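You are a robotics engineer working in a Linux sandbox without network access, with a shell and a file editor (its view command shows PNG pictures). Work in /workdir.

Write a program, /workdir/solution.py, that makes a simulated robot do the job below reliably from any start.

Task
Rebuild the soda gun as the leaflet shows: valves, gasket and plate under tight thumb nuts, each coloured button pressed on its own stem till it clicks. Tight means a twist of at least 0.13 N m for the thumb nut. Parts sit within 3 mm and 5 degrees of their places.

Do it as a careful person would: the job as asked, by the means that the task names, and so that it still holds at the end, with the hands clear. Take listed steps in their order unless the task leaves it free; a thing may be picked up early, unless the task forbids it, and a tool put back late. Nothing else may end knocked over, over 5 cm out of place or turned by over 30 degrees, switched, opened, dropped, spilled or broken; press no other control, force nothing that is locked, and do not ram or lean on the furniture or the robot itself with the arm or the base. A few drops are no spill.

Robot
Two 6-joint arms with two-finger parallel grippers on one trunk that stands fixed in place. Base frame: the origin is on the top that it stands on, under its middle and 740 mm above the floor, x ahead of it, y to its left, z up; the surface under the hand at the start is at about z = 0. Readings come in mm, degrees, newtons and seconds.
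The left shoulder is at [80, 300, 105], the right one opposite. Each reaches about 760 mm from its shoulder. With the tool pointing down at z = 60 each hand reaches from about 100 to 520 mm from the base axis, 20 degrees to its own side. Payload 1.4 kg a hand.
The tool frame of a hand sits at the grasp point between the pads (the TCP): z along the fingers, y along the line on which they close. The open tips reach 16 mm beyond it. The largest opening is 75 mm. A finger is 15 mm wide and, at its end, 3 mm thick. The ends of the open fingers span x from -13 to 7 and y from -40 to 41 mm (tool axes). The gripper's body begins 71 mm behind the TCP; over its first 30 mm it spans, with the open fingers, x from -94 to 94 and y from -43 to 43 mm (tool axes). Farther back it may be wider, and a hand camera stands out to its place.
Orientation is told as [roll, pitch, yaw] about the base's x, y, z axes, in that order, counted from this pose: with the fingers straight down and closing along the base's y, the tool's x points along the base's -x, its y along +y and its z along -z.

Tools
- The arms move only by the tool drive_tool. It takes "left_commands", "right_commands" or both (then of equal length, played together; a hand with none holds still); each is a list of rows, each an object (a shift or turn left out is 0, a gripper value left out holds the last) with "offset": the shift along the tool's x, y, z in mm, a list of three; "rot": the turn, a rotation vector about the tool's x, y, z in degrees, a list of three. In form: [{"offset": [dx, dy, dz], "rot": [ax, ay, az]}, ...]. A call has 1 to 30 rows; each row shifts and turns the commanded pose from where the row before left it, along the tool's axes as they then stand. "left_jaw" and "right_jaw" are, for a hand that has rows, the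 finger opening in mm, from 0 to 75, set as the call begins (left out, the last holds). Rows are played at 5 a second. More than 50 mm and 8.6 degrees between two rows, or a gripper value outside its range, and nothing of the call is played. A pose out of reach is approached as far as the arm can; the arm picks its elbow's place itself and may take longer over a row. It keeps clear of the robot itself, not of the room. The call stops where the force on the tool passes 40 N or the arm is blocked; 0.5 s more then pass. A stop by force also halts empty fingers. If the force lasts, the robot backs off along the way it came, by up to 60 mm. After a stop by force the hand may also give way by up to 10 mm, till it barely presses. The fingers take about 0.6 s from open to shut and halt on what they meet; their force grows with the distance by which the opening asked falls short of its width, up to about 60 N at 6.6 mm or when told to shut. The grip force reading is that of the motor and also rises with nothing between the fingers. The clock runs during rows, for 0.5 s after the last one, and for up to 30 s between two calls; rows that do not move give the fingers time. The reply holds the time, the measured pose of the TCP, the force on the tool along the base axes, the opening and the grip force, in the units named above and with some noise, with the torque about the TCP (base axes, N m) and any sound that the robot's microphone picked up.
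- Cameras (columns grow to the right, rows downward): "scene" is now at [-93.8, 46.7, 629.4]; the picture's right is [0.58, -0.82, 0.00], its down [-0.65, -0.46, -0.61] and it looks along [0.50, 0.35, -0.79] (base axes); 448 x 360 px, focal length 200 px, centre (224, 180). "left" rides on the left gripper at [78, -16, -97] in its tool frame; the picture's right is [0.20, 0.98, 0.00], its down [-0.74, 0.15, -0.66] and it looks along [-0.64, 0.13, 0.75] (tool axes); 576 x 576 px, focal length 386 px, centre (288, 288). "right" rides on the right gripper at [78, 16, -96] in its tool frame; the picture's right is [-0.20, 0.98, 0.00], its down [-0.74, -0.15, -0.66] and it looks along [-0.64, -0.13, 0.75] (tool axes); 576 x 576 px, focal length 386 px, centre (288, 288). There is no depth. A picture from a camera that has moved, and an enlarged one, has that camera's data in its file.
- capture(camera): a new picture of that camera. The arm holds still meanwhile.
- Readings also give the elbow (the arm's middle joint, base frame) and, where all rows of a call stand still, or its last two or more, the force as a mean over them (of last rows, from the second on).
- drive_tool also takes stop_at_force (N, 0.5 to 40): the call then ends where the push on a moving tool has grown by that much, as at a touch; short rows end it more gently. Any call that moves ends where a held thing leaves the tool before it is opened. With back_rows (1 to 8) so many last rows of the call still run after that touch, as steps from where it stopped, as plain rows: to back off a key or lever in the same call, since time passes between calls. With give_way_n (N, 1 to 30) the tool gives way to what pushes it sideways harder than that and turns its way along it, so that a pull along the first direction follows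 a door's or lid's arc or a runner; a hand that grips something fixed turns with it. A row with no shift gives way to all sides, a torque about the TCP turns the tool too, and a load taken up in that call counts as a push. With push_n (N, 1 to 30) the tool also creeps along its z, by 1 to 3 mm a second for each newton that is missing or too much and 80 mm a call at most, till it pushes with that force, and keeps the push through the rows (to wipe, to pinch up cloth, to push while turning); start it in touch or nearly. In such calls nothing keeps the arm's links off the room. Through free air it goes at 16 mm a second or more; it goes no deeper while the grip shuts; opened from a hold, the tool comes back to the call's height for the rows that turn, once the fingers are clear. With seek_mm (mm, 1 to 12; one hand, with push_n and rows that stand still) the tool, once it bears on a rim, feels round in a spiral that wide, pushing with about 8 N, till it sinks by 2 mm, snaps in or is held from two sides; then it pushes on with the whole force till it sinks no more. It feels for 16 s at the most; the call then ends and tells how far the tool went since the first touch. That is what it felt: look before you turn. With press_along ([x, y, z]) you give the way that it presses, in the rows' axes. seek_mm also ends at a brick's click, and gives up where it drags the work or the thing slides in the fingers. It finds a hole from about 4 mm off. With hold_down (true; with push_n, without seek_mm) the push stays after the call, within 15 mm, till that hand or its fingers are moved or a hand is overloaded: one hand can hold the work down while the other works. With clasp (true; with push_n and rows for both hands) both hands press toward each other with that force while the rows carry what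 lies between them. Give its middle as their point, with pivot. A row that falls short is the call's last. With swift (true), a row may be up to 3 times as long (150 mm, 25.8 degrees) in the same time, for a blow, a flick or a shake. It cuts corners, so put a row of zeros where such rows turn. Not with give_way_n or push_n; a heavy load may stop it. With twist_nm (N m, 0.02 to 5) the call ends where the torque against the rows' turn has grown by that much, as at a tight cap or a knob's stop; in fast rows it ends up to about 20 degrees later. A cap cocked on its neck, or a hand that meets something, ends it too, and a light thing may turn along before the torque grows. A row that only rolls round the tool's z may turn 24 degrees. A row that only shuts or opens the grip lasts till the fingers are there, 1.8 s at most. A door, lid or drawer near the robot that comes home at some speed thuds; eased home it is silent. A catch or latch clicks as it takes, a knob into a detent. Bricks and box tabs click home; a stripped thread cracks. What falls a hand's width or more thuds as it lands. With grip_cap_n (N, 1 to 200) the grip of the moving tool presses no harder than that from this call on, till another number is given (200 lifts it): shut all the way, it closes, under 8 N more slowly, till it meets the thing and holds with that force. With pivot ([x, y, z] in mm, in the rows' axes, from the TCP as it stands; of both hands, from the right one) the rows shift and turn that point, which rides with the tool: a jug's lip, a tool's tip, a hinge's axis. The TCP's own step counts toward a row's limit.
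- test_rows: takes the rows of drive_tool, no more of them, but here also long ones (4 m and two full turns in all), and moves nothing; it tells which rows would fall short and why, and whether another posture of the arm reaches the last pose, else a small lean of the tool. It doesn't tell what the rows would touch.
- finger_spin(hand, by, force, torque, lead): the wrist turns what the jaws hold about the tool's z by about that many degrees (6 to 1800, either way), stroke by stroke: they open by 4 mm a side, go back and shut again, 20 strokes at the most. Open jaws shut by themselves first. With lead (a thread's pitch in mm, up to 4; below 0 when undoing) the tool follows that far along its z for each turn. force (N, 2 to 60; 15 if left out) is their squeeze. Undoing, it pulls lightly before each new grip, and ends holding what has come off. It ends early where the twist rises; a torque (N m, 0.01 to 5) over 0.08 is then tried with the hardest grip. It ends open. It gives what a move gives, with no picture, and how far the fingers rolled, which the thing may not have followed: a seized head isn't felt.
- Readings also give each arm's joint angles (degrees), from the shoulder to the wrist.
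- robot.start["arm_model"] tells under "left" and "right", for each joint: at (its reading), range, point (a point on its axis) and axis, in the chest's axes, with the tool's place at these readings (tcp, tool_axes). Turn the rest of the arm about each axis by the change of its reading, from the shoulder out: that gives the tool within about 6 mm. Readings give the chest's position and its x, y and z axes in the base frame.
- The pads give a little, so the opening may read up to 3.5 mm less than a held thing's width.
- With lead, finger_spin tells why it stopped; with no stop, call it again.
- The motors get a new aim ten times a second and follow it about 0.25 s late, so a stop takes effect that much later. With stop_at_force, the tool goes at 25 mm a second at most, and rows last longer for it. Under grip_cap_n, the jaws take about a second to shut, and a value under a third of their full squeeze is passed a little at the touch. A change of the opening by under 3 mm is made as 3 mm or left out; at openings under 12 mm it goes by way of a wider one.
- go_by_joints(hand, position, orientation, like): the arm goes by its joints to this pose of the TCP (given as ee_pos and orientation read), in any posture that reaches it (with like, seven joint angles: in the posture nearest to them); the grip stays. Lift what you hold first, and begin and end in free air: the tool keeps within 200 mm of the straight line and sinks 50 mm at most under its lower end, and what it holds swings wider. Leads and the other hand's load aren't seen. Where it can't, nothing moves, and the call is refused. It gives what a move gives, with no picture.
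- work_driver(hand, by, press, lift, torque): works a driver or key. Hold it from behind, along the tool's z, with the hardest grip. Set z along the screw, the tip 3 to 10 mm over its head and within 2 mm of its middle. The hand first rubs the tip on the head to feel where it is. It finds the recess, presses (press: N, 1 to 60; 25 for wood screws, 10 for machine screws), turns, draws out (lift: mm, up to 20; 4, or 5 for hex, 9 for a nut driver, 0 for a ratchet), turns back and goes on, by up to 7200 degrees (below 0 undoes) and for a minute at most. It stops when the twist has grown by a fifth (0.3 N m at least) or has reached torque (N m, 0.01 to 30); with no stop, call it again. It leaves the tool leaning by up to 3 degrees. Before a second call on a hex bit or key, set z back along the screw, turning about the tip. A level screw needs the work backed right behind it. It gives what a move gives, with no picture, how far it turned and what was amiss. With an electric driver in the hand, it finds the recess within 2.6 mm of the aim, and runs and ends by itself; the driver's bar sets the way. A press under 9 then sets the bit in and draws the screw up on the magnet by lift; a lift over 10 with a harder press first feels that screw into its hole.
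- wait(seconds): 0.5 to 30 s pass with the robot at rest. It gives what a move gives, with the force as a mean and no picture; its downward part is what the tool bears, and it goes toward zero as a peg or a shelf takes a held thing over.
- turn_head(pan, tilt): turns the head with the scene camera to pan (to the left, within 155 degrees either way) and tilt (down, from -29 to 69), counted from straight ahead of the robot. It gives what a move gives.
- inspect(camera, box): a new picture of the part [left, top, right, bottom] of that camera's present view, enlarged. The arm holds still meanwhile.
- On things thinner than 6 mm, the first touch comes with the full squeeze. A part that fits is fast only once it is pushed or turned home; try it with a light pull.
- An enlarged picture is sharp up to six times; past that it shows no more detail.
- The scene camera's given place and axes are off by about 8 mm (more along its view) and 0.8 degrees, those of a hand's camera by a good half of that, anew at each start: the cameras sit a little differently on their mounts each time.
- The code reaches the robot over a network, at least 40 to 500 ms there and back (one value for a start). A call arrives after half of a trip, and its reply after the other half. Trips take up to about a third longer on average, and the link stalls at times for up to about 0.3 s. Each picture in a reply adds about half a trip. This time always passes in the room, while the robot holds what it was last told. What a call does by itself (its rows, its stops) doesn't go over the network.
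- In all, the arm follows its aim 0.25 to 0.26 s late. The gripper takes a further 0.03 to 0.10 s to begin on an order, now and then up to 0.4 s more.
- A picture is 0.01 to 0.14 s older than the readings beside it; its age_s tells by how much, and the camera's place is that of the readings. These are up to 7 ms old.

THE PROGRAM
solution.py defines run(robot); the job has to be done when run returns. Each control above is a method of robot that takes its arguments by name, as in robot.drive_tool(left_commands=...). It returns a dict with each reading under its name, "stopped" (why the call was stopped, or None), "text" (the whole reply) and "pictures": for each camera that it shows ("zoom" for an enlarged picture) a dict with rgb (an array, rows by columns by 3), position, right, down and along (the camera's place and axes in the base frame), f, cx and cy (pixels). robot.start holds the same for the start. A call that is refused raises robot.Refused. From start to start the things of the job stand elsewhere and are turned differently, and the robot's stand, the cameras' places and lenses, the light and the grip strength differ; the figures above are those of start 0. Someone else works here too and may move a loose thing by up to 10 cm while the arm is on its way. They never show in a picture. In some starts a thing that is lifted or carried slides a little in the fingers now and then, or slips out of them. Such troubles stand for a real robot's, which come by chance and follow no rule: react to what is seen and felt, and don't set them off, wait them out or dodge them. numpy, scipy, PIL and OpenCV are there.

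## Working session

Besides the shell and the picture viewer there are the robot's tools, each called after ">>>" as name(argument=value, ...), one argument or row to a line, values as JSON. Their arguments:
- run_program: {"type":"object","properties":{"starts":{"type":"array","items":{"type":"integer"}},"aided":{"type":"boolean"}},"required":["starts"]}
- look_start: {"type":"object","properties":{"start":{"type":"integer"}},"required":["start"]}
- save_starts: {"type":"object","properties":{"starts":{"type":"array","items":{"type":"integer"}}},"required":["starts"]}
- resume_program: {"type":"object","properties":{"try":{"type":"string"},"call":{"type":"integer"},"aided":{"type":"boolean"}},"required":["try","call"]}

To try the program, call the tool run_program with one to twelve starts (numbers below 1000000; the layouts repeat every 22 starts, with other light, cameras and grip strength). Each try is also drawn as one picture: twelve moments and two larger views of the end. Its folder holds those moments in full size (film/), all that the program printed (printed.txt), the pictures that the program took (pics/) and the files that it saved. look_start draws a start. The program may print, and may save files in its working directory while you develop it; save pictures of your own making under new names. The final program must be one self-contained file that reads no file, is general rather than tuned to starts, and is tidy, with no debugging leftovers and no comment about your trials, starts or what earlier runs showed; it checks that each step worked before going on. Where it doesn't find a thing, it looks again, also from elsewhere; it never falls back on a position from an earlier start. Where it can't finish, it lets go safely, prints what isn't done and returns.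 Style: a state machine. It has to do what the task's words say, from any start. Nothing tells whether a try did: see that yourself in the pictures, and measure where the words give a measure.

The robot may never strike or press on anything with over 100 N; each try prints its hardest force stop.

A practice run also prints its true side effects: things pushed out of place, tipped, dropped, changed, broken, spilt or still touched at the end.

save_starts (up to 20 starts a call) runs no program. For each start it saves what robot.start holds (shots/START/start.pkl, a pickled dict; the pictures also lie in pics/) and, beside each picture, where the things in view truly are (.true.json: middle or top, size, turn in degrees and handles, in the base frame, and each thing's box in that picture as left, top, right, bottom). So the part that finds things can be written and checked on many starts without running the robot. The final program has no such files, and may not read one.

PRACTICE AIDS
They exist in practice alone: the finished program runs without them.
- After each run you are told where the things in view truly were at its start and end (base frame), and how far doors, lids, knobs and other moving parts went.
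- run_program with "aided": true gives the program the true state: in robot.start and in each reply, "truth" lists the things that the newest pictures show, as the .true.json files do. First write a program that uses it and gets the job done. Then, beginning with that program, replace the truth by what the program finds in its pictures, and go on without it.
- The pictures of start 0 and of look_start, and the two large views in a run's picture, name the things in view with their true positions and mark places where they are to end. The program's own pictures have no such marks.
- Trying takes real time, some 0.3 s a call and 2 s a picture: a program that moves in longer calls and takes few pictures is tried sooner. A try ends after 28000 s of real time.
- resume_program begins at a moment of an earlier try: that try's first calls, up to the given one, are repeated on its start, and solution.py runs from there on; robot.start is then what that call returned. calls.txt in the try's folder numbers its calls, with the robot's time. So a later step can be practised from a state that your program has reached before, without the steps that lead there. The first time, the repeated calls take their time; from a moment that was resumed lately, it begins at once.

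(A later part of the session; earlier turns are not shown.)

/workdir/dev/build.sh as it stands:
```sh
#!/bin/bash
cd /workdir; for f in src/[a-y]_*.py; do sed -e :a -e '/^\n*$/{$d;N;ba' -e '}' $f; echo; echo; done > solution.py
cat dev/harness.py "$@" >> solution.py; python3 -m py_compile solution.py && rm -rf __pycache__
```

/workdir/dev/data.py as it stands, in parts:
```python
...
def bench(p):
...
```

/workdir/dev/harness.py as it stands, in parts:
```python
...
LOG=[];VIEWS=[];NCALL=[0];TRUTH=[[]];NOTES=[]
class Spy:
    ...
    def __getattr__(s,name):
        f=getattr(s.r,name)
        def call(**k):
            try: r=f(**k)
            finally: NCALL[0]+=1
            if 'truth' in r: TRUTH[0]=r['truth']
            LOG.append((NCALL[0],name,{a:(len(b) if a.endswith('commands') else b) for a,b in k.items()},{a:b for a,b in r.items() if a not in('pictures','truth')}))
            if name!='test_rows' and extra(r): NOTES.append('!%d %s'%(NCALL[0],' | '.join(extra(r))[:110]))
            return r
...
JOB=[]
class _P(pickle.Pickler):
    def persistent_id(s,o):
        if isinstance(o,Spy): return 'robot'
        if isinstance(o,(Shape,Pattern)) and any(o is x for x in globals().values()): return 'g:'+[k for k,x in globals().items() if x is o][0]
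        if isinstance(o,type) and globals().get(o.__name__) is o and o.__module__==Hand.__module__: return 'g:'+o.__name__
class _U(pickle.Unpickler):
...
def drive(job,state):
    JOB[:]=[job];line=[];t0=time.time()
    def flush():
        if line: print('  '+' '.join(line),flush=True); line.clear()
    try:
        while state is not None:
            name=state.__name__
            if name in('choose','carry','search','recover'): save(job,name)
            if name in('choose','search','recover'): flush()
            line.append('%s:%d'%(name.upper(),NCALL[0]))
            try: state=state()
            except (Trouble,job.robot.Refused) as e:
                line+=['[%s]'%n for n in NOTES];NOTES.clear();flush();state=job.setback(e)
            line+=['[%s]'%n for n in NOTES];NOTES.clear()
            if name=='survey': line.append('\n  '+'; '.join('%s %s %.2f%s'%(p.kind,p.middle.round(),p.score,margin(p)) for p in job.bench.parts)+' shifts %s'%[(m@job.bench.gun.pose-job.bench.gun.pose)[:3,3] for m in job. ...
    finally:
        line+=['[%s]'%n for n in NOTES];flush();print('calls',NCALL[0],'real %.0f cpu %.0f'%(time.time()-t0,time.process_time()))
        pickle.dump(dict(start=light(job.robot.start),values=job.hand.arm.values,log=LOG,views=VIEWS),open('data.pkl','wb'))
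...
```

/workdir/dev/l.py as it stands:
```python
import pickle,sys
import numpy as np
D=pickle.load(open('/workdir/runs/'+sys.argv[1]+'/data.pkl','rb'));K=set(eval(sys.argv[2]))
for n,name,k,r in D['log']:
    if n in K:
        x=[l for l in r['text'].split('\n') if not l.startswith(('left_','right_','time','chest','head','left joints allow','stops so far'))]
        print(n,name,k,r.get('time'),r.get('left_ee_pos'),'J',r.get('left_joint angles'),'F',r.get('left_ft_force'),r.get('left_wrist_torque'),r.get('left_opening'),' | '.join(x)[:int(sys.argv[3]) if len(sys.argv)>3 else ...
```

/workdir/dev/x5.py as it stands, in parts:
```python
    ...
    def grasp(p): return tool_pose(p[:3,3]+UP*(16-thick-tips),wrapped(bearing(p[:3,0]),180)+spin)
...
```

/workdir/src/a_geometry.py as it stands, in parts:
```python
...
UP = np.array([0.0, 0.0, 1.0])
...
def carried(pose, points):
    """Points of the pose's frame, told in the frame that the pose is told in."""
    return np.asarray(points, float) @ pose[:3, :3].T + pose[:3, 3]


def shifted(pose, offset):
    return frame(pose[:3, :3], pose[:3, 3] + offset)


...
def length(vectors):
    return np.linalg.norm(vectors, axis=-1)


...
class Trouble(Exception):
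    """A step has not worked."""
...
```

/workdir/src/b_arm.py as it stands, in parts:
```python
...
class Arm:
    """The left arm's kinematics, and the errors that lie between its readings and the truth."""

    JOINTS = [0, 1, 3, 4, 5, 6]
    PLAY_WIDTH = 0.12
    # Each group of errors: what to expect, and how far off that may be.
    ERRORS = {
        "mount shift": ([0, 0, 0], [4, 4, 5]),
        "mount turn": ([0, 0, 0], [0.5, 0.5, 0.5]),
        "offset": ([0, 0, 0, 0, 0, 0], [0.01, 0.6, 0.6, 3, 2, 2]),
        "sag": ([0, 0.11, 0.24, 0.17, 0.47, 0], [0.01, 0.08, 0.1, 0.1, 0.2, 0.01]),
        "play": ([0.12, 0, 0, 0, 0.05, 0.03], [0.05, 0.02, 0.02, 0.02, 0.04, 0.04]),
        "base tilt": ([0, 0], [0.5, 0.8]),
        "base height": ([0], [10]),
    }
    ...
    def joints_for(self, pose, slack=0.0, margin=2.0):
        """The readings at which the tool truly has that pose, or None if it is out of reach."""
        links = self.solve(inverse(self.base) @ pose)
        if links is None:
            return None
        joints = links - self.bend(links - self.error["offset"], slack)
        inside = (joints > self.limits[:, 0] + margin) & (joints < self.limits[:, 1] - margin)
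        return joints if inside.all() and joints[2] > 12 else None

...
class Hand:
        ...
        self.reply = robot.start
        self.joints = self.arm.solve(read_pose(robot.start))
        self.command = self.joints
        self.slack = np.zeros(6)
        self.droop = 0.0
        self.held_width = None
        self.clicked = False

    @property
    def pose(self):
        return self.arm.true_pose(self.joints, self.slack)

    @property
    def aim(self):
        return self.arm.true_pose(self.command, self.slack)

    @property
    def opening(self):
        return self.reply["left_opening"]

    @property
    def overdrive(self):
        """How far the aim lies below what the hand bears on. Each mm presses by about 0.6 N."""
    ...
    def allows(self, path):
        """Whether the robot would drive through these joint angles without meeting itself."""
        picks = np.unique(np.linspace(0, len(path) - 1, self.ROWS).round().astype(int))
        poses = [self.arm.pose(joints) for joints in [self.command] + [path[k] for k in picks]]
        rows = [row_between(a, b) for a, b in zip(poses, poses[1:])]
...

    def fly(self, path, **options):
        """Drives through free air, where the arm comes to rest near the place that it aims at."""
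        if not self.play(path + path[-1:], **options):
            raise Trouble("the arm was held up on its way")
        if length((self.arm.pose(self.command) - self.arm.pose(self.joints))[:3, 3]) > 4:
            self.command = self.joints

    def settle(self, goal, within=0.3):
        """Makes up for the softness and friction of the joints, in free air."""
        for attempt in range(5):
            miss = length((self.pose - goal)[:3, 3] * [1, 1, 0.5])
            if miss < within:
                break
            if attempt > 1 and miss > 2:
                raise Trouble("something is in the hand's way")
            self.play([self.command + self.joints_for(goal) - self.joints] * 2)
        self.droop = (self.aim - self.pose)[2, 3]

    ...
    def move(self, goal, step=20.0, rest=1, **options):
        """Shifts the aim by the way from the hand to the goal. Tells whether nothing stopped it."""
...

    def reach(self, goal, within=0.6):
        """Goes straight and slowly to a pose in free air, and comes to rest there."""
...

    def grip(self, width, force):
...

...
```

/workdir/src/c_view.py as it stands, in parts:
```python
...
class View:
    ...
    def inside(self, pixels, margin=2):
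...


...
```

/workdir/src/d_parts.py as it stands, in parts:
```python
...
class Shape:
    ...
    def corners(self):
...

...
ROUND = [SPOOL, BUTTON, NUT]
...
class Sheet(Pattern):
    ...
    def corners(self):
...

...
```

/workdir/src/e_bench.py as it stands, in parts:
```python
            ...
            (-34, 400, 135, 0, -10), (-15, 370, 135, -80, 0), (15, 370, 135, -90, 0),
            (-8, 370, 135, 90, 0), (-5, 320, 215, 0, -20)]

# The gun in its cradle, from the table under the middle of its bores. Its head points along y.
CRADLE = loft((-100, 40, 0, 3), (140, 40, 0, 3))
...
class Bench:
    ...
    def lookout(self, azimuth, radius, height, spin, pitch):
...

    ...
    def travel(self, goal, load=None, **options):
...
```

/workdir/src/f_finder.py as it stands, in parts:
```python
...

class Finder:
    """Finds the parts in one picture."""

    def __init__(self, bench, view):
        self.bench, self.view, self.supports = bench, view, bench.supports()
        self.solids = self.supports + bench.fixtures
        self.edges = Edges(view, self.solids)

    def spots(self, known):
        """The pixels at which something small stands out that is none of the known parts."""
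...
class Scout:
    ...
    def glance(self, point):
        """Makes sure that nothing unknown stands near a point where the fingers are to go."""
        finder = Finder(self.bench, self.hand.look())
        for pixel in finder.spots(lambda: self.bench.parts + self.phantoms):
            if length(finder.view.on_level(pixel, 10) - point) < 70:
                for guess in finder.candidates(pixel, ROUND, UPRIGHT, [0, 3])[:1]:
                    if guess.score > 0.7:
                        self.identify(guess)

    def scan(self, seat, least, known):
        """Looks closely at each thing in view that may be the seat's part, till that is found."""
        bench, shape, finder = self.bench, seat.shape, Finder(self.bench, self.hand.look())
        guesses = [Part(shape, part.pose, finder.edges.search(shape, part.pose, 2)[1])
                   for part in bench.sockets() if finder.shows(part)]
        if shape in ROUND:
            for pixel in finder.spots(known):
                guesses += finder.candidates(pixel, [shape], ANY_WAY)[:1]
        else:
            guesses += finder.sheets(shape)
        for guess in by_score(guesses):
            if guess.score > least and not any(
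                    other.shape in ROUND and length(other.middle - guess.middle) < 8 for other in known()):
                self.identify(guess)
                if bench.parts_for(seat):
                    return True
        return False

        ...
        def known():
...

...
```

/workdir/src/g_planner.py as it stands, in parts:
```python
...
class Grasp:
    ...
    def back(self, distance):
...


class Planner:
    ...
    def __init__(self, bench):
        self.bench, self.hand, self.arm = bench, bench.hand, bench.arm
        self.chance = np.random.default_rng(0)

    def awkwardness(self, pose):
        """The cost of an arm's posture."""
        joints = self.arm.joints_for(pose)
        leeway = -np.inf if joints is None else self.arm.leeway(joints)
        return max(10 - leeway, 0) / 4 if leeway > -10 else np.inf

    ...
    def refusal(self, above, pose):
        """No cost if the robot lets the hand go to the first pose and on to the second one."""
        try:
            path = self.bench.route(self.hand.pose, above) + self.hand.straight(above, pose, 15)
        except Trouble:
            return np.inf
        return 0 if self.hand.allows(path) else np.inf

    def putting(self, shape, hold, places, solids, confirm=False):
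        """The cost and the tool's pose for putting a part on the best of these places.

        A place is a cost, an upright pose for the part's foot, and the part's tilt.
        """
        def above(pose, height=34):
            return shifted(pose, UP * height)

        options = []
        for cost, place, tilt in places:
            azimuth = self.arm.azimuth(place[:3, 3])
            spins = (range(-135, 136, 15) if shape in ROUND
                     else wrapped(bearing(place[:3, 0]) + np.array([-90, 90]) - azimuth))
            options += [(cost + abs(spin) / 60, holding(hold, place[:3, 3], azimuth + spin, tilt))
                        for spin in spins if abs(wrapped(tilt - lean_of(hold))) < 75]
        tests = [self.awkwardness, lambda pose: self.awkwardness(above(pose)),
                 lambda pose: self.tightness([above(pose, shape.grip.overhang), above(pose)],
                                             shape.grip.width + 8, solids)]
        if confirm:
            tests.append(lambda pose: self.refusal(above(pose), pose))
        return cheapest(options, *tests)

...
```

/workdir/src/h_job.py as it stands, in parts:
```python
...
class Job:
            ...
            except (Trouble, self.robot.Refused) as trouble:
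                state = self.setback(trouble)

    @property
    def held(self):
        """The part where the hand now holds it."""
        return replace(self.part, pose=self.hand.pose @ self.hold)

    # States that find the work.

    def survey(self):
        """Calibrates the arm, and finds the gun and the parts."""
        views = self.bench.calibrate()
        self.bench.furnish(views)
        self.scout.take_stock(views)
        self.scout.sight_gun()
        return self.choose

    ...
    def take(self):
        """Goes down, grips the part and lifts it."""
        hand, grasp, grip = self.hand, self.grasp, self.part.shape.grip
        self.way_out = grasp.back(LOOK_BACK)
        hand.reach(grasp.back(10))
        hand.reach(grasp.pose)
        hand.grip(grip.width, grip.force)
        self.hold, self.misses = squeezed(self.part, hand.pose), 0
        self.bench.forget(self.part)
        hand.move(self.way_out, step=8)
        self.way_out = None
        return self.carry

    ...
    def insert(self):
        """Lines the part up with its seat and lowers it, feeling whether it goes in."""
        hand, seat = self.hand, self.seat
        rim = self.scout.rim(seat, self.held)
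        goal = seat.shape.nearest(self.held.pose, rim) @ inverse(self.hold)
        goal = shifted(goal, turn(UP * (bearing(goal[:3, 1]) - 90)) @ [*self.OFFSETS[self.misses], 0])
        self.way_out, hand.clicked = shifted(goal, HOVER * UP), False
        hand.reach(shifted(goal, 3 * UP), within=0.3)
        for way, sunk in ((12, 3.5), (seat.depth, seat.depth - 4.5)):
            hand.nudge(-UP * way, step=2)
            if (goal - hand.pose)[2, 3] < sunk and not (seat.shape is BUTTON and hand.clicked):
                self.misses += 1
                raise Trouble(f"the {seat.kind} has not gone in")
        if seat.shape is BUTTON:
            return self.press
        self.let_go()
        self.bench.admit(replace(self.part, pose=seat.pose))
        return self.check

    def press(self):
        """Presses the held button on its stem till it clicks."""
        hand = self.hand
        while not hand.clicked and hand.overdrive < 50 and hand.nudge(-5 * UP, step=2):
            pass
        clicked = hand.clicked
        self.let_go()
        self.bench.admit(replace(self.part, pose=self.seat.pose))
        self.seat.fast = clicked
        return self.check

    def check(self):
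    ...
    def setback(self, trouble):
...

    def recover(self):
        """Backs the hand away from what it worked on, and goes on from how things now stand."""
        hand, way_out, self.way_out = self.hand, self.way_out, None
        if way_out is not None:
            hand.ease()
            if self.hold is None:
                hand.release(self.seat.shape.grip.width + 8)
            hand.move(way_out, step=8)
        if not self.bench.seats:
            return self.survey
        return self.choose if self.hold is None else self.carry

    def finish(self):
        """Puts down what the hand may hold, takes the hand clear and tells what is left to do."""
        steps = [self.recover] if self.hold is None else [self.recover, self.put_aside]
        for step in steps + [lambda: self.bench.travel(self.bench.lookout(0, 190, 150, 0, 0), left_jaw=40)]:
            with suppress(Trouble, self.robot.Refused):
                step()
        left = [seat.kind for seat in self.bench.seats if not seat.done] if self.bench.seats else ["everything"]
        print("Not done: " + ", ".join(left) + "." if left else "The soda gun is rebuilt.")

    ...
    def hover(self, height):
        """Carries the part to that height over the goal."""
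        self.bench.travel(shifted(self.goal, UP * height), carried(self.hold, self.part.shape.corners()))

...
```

```bash
cd /workdir; python3 dev/l.py 023_start0 'range(226,240)' 100; python3 dev/l.py 023_start0 'range(382,388)' 100;  python3 dev/l.py 023_start1 'range(150,159)' 100
```

```text
226 drive_tool {'left_commands': 5} 375.1 [499.1, 551.3, 52.4] J [-30.0, 55.6, 0.0, 38.7, 70.9, 89.3, -0.6] F [2.0, -0.1, 2.0] [-0.06, 0.05, 0.04] 18.6 
227 drive_tool {'left_commands': 2} 376.3 [498.8, 549.8, 47.7] J [-29.8, 55.5, 0.0, 39.9, 70.0, 89.4, -0.3] F [0.7, 0.4, 0.2] [0.0, 0.02, -0.02] 18.6 
228 drive_tool {'left_commands': 2} 377.5 [498.6, 550.8, 47.0] J [-29.8, 55.5, 0.0, 40.0, 69.9, 89.7, -0.3] F [-3.2, -2.8, -1.3] [-0.01, -0.03, 0.03] 18.6 
229 drive_tool {'left_commands': 2} 378.7 [498.7, 549.1, 50.0] J [-29.7, 55.5, 0.0, 39.3, 70.6, 89.7, -0.3] F [3.4, 2.4, 1.8] [-0.07, 0.02, -0.01] 18.6 
230 drive_tool {'left_commands': 2} 379.9 [498.2, 550.3, 49.8] J [-29.8, 55.5, 0.0, 39.3, 70.6, 89.7, -0.3] F [-0.5, -1.4, -0.5] [0.03, 0.01, 0.02] 18.6 
231 drive_tool {'left_commands': 4} 381.5 [501.6, 551.8, 40.6] J [-29.9, 55.9, 0.0, 40.7, 68.4, 89.2, -0.4] F [3.3, 1.9, 0.9] [-0.02, 0.01, 0.04] 18.6 
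232 drive_tool {'left_commands': 2} 382.7 [500.2, 551.8, 39.0] J [-29.9, 56.1, 0.0, 40.9, 68.5, 89.6, -0.4] F [-5.2, -3.1, -1.4] [0.03, -0.03, 0.03] 18.6 
233 drive_tool {'left_commands': 2} 383.9 [501.1, 552.4, 41.4] J [-29.9, 56.2, 0.0, 40.0, 69.0, 89.6, -0.4] F [-1.6, 0.2, 0.0] [0.0, -0.01, 0.02] 18.6 
234 drive_tool {'left_commands': 2} 385.1 [501.6, 552.2, 41.2] J [-29.8, 56.2, 0.0, 40.2, 68.8, 89.6, -0.4] F [0.0, 0.1, 0.3] [0.03, 0.03, 0.03] 18.6 
235 drive_tool {'left_commands': 2} 386.3 [501.1, 552.5, 40.9] J [-29.9, 56.2, 0.0, 40.2, 68.8, 89.6, -0.4] F [-0.7, 1.0, -0.2] [0.0, 0.0, -0.01] 18.6 
236 drive_tool {'left_commands': 2} 387.5 [500.5, 552.1, 37.8] J [-29.9, 56.1, 0.0, 41.0, 68.4, 89.6, -0.4] F [0.7, -0.6, 1.0] [-0.01, 0.02, 0.02] 18.6 
237 drive_tool {'left_commands': 6, 'left_jaw': 0, 'grip_cap_n': 40} 390.0 [500.5, 551.9, 36.1] J [-29.9, 56.5, 0.0, 40.7, 68.5, 89.5, -0.4] F [0.3, -0.1, 0.4] [0.03, 0.0, -0.03] 5.8 
238 drive_tool {'left_commands': 8} 392.4 [489.3, 545.8, 79.3] J [-29.9, 55.1, 0.0, 33.3, 77.7, 89.5, -0.4] F [-0.3, -0.9, -0.2] [0.02, -0.02, 0.02] 5.8 
239 test_rows {'left_commands': 26} None None J None F None None None every row is in reach
382 drive_tool {'left_commands': 5} 627.1 [458.0, 100.1, 38.0] J [21.0, 37.8, 0.0, 74.2, 69.4, 88.8, 113.4] F [-0.4, -0.2, 0.0] [0.04, 0.01, 0.01] 69.5 
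383 drive_tool {'left_commands': 2} 628.4 [457.4, 100.1, 36.5] J [21.0, 37.8, 0.0, 74.5, 69.2, 88.6, 113.4] F [1.0, -0.8, -0.4] [0.02, 0.04, -0.02] 69.5 
384 drive_tool {'left_commands': 2} 629.5 [455.9, 100.0, 34.9] J [21.0, 37.4, 0.0, 75.6, 68.3, 88.5, 113.4] F [7.0, -2.5, -0.2] [0.06, 0.03, -0.05] 69.5 
385 drive_tool {'left_commands': 3} 631.0 [455.3, 100.8, 33.3] J [20.9, 37.4, 0.0, 75.9, 68.2, 88.5, 113.4] F [0.6, -0.1, -0.7] [0.01, 0.02, 0.0] 69.5 
386 drive_tool {'left_commands': 3, 'left_jaw': 65} 632.6 [456.6, 100.2, 35.2] J [20.9, 37.5, 0.0, 75.4, 68.4, 88.3, 113.4] F [0.1, 0.0, 0.7] [-0.02, 0.03, 0.04] 64.6 
387 drive_tool {'left_commands': 6} 634.6 [456.3, 100.4, 69.8] J [20.9, 37.0, 0.0, 68.3, 76.5, 88.4, 113.3] F [-0.3, -0.2, -0.8] [-0.03, -0.04, 0.01] 64.6 
150 inspect {'camera': 'left', 'box': [231, 153, 331, 253]} None None J None F None None None 5.76 times; it has an f, cx and cy of its own
151 drive_tool {'left_commands': 5} 224.4 [374.0, 263.8, 109.8] J [6.9, 16.5, 0.0, 88.6, 71.9, 91.3, 2.6] F [0.7, 0.4, -0.2] [0.0, -0.01, -0.02] 5.8 
152 drive_tool {'left_commands': 2} 225.4 [373.6, 262.4, 108.8] J [7.1, 16.5, 0.0, 88.8, 71.6, 91.3, 2.8] F [1.0, 0.1, 0.0] [-0.01, 0.0, -0.02] 5.8 
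153 drive_tool {'left_commands': 2} 226.5 [374.3, 263.0, 109.8] J [7.1, 16.2, 0.0, 88.9, 71.4, 91.6, 2.8] F [0.4, -0.7, 0.0] [-0.05, -0.01, -0.01] 5.8 
154 drive_tool {'left_commands': 2} 227.5 [374.2, 262.5, 110.8] J [7.2, 16.1, 0.0, 88.9, 71.5, 91.6, 3.2] F [1.0, 0.2, -0.3] [-0.03, -0.04, -0.01] 5.8 
155 drive_tool {'left_commands': 2} 228.5 [374.1, 262.5, 110.8] J [7.2, 16.1, 0.0, 88.9, 71.5, 91.6, 3.2] F [1.3, -0.2, 0.1] [-0.02, 0.02, -0.03] 5.8 
156 drive_tool {'left_commands': 8} 230.7 [374.4, 262.7, 105.3] J [7.1, 15.5, 0.0, 90.8, 69.4, 91.6, 3.3] F [2.8, -0.4, 3.7] [-0.02, 0.05, 0.04] 5.8 
157 drive_tool {'left_commands': 3} 231.9 [373.8, 262.5, 105.9] J [7.2, 15.5, 0.0, 90.7, 69.7, 91.6, 3.4] F [0.3, 0.0, 0.1] [-0.01, -0.01, 0.0] 5.8 
158 drive_tool {'left_commands': 3} 233.1 [373.0, 262.6, 122.4] J [7.1, 16.0, 0.0, 86.3, 74.3, 91.5, 3.3] F [-1.1, 0.6, -1.0] [0.02, 0.01, -0.01] 5.8 
```

```bash
cd /workdir; ls runs/023_start0 | grep -v '^ck' | head -30; ls runs/023_start0/film; ls runs/023_start0/pics | head -5; du -sh runs; df -h . | tail -1; ls runs/*.* out 2>/dev/null | head
```

```text
calls.txt
data.pkl
film
film.png
pics
printed.txt
solution.py
00_0s.png
01_52s.png
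02_92s.png
03_175s.png
04_279s.png
05_385s.png
06_592s.png
07_778s.png
08_969s.png
09_1197s.png
10_1403s.png
11_1677s.png
000_left.json
000_left.png
000_right.json
000_right.png
000_scene.json
1.9G	runs
/dev/vda        252G  3.4G   78G   5% /
out:
T.pkl
V.pkl
a.png
b.png
c.pkl
cal_0.pkl
cal_2.pkl
cal_4.pkl
cal_8.pkl
```

```bash
cd /workdir; python3 - <<'E'
import re
def sub(f,a,b):
    s=open(f).read(); assert s.count(a)==1,(f,a,s.count(a)); open(f,'w').write(s.replace(a,b))
B='src/b_arm.py'
sub(B,"return joints if inside.all() and joints[2] > 12 else None","return joints if inside.all() and joints[2] > self.STRAIGHTEST + 3 * margin else None")
sub(B,"    PLAY_WIDTH = 0.12\n","    PLAY_WIDTH = 0.12\n    STRAIGHTEST = 28\n")
sub(B,"[:3, 3]) > 4:\n            self.command = self.joints","[:3, 3]) > 8:\n            self.command = self.joints")
sub(B,'''        for attempt in range(5):
            miss = length((self.pose - goal)[:3, 3] * [1, 1, 0.5])
            if miss < within:
                break
            if attempt > 1 and miss > 2:
                raise Trouble("something is in the hand's way")
''','''        for attempt in range(8):
            if length((self.pose - goal)[:3, 3] * [1, 1, 0.5]) < within * (1 + attempt / 4):
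                break
            if length((self.aim - self.pose)[:3, 3]) > 16:
                raise Trouble("something is in the hand's way")
''')
G='src/g_planner.py'
sub(G,"        return max(10 - leeway, 0) / 4 if leeway > -10 else np.inf","        return max(10 - leeway, 0) / 4 + max(45 - joints[2], 0) / 8 if leeway > -10 else np.inf")
sub(G,"        self.chance = np.random.default_rng(0)\n","        self.chance = np.random.default_rng(0)\n        self.refusals = 0\n")
sub(G,'''        return 0 if self.hand.allows(path) else np.inf
''','''        self.refusals = 0 if self.hand.allows(path) else self.refusals + 1
        if self.refusals and self.refusals % 20 == 0:
            raise Trouble("the robot refuses all ways from here")
        return np.inf if self.refusals else 0
''')
sub(G,"[above(pose, shape.grip.overhang), above(pose)]","[above(pose, 4), above(pose)]")
F='src/f_finder.py'
sub(F,'''                    if guess.score > 0.7:
''','''                    if guess.score > 0.7 and is_new(guess, self.bench.parts + self.phantoms):
''')
sub(F,'''            if guess.score > least and not any(
                    other.shape in ROUND and length(other.middle - guess.middle) < 8 for other in known()):
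''','''            if guess.score > least and is_new(guess, known()):
''')
sub(F,'''class Finder:
''','''def is_new(part, known):
    return not any(other.shape in ROUND and length(other.middle - part.middle) < 8 for other in known)


class Finder:
''')
H='src/h_job.py'
sub(H,'''        hand.reach(grasp.back(10))
        hand.reach(grasp.pose)
''','''        hand.reach(grasp.back(10), within=1.0)
        hand.reach(grasp.pose, within=0.7)
''')
sub(H,"((12, 3.5), (seat.depth, seat.depth - 4.5))","((17, 3.5), (seat.depth - 3, seat.depth - 5.5))")
sub(H,'''        self.seat.fast = clicked
        return self.check
''','''        if not clicked:
            raise Trouble(f"the {self.seat.kind} has not clicked")
        self.seat.fast = True
        return self.check
''')
sub(H,'''            hand.move(way_out, step=8)
        if not self.bench.seats:
''','''            hand.move(way_out, step=8)
        elif self.setbacks > 2:
            self.bench.travel(self.bench.lookout(*HOME), self.load)
        if not self.bench.seats:
''')
sub(H,"self.bench.lookout(0, 190, 150, 0, 0)","self.bench.lookout(*HOME)")
sub(H,'''    # States that find the work.
''','''    @property
    def load(self):
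        """The corners of the held part in the tool's frame, or None."""
        return None if self.hold is None else carried(self.hold, self.part.shape.corners())

    # States that find the work.
''')
sub(H,"self.bench.travel(shifted(self.goal, UP * height), carried(self.hold, self.part.shape.corners()))","self.bench.travel(shifted(self.goal, UP * height), self.load)")
sub('src/e_bench.py',"(-5, 320, 215, 0, -20)]\n","(-5, 320, 215, 0, -20)]\nHOME = (0, 190, 150, 0, 0)\n")
D='dev/harness.py'
sub(D,"        def call(**k):\n","        def call(**k):\n            if NCALL[0]>2400 or time.time()-T0>LIMIT: raise SystemError('watchdog')\n")
sub(D,"LOG=[];","T0=time.time();LIMIT=6000;TRACE=[None];LOG=[];")
sub(D,"        if line: print('  '+' '.join(line),flush=True); line.clear()","        if line: open('trace.txt','a').write('  '+' '.join(line)+'\\n'); line.clear()")
sub(D,"line+=['[%s]'%n for n in NOTES];NOTES.clear();flush();state=job.setback(e)","line+=['[%s]'%n for n in NOTES]+['** %s'%e];NOTES.clear();flush();state=job.setback(e)")
sub(D,"class _P(","_print=print\ndef print(*a,**k):\n    if 'in place' not in str(a[0]): _print(*a,flush=True)\nclass _P(")
E
dev/build.sh
```

```text
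(no output)
```

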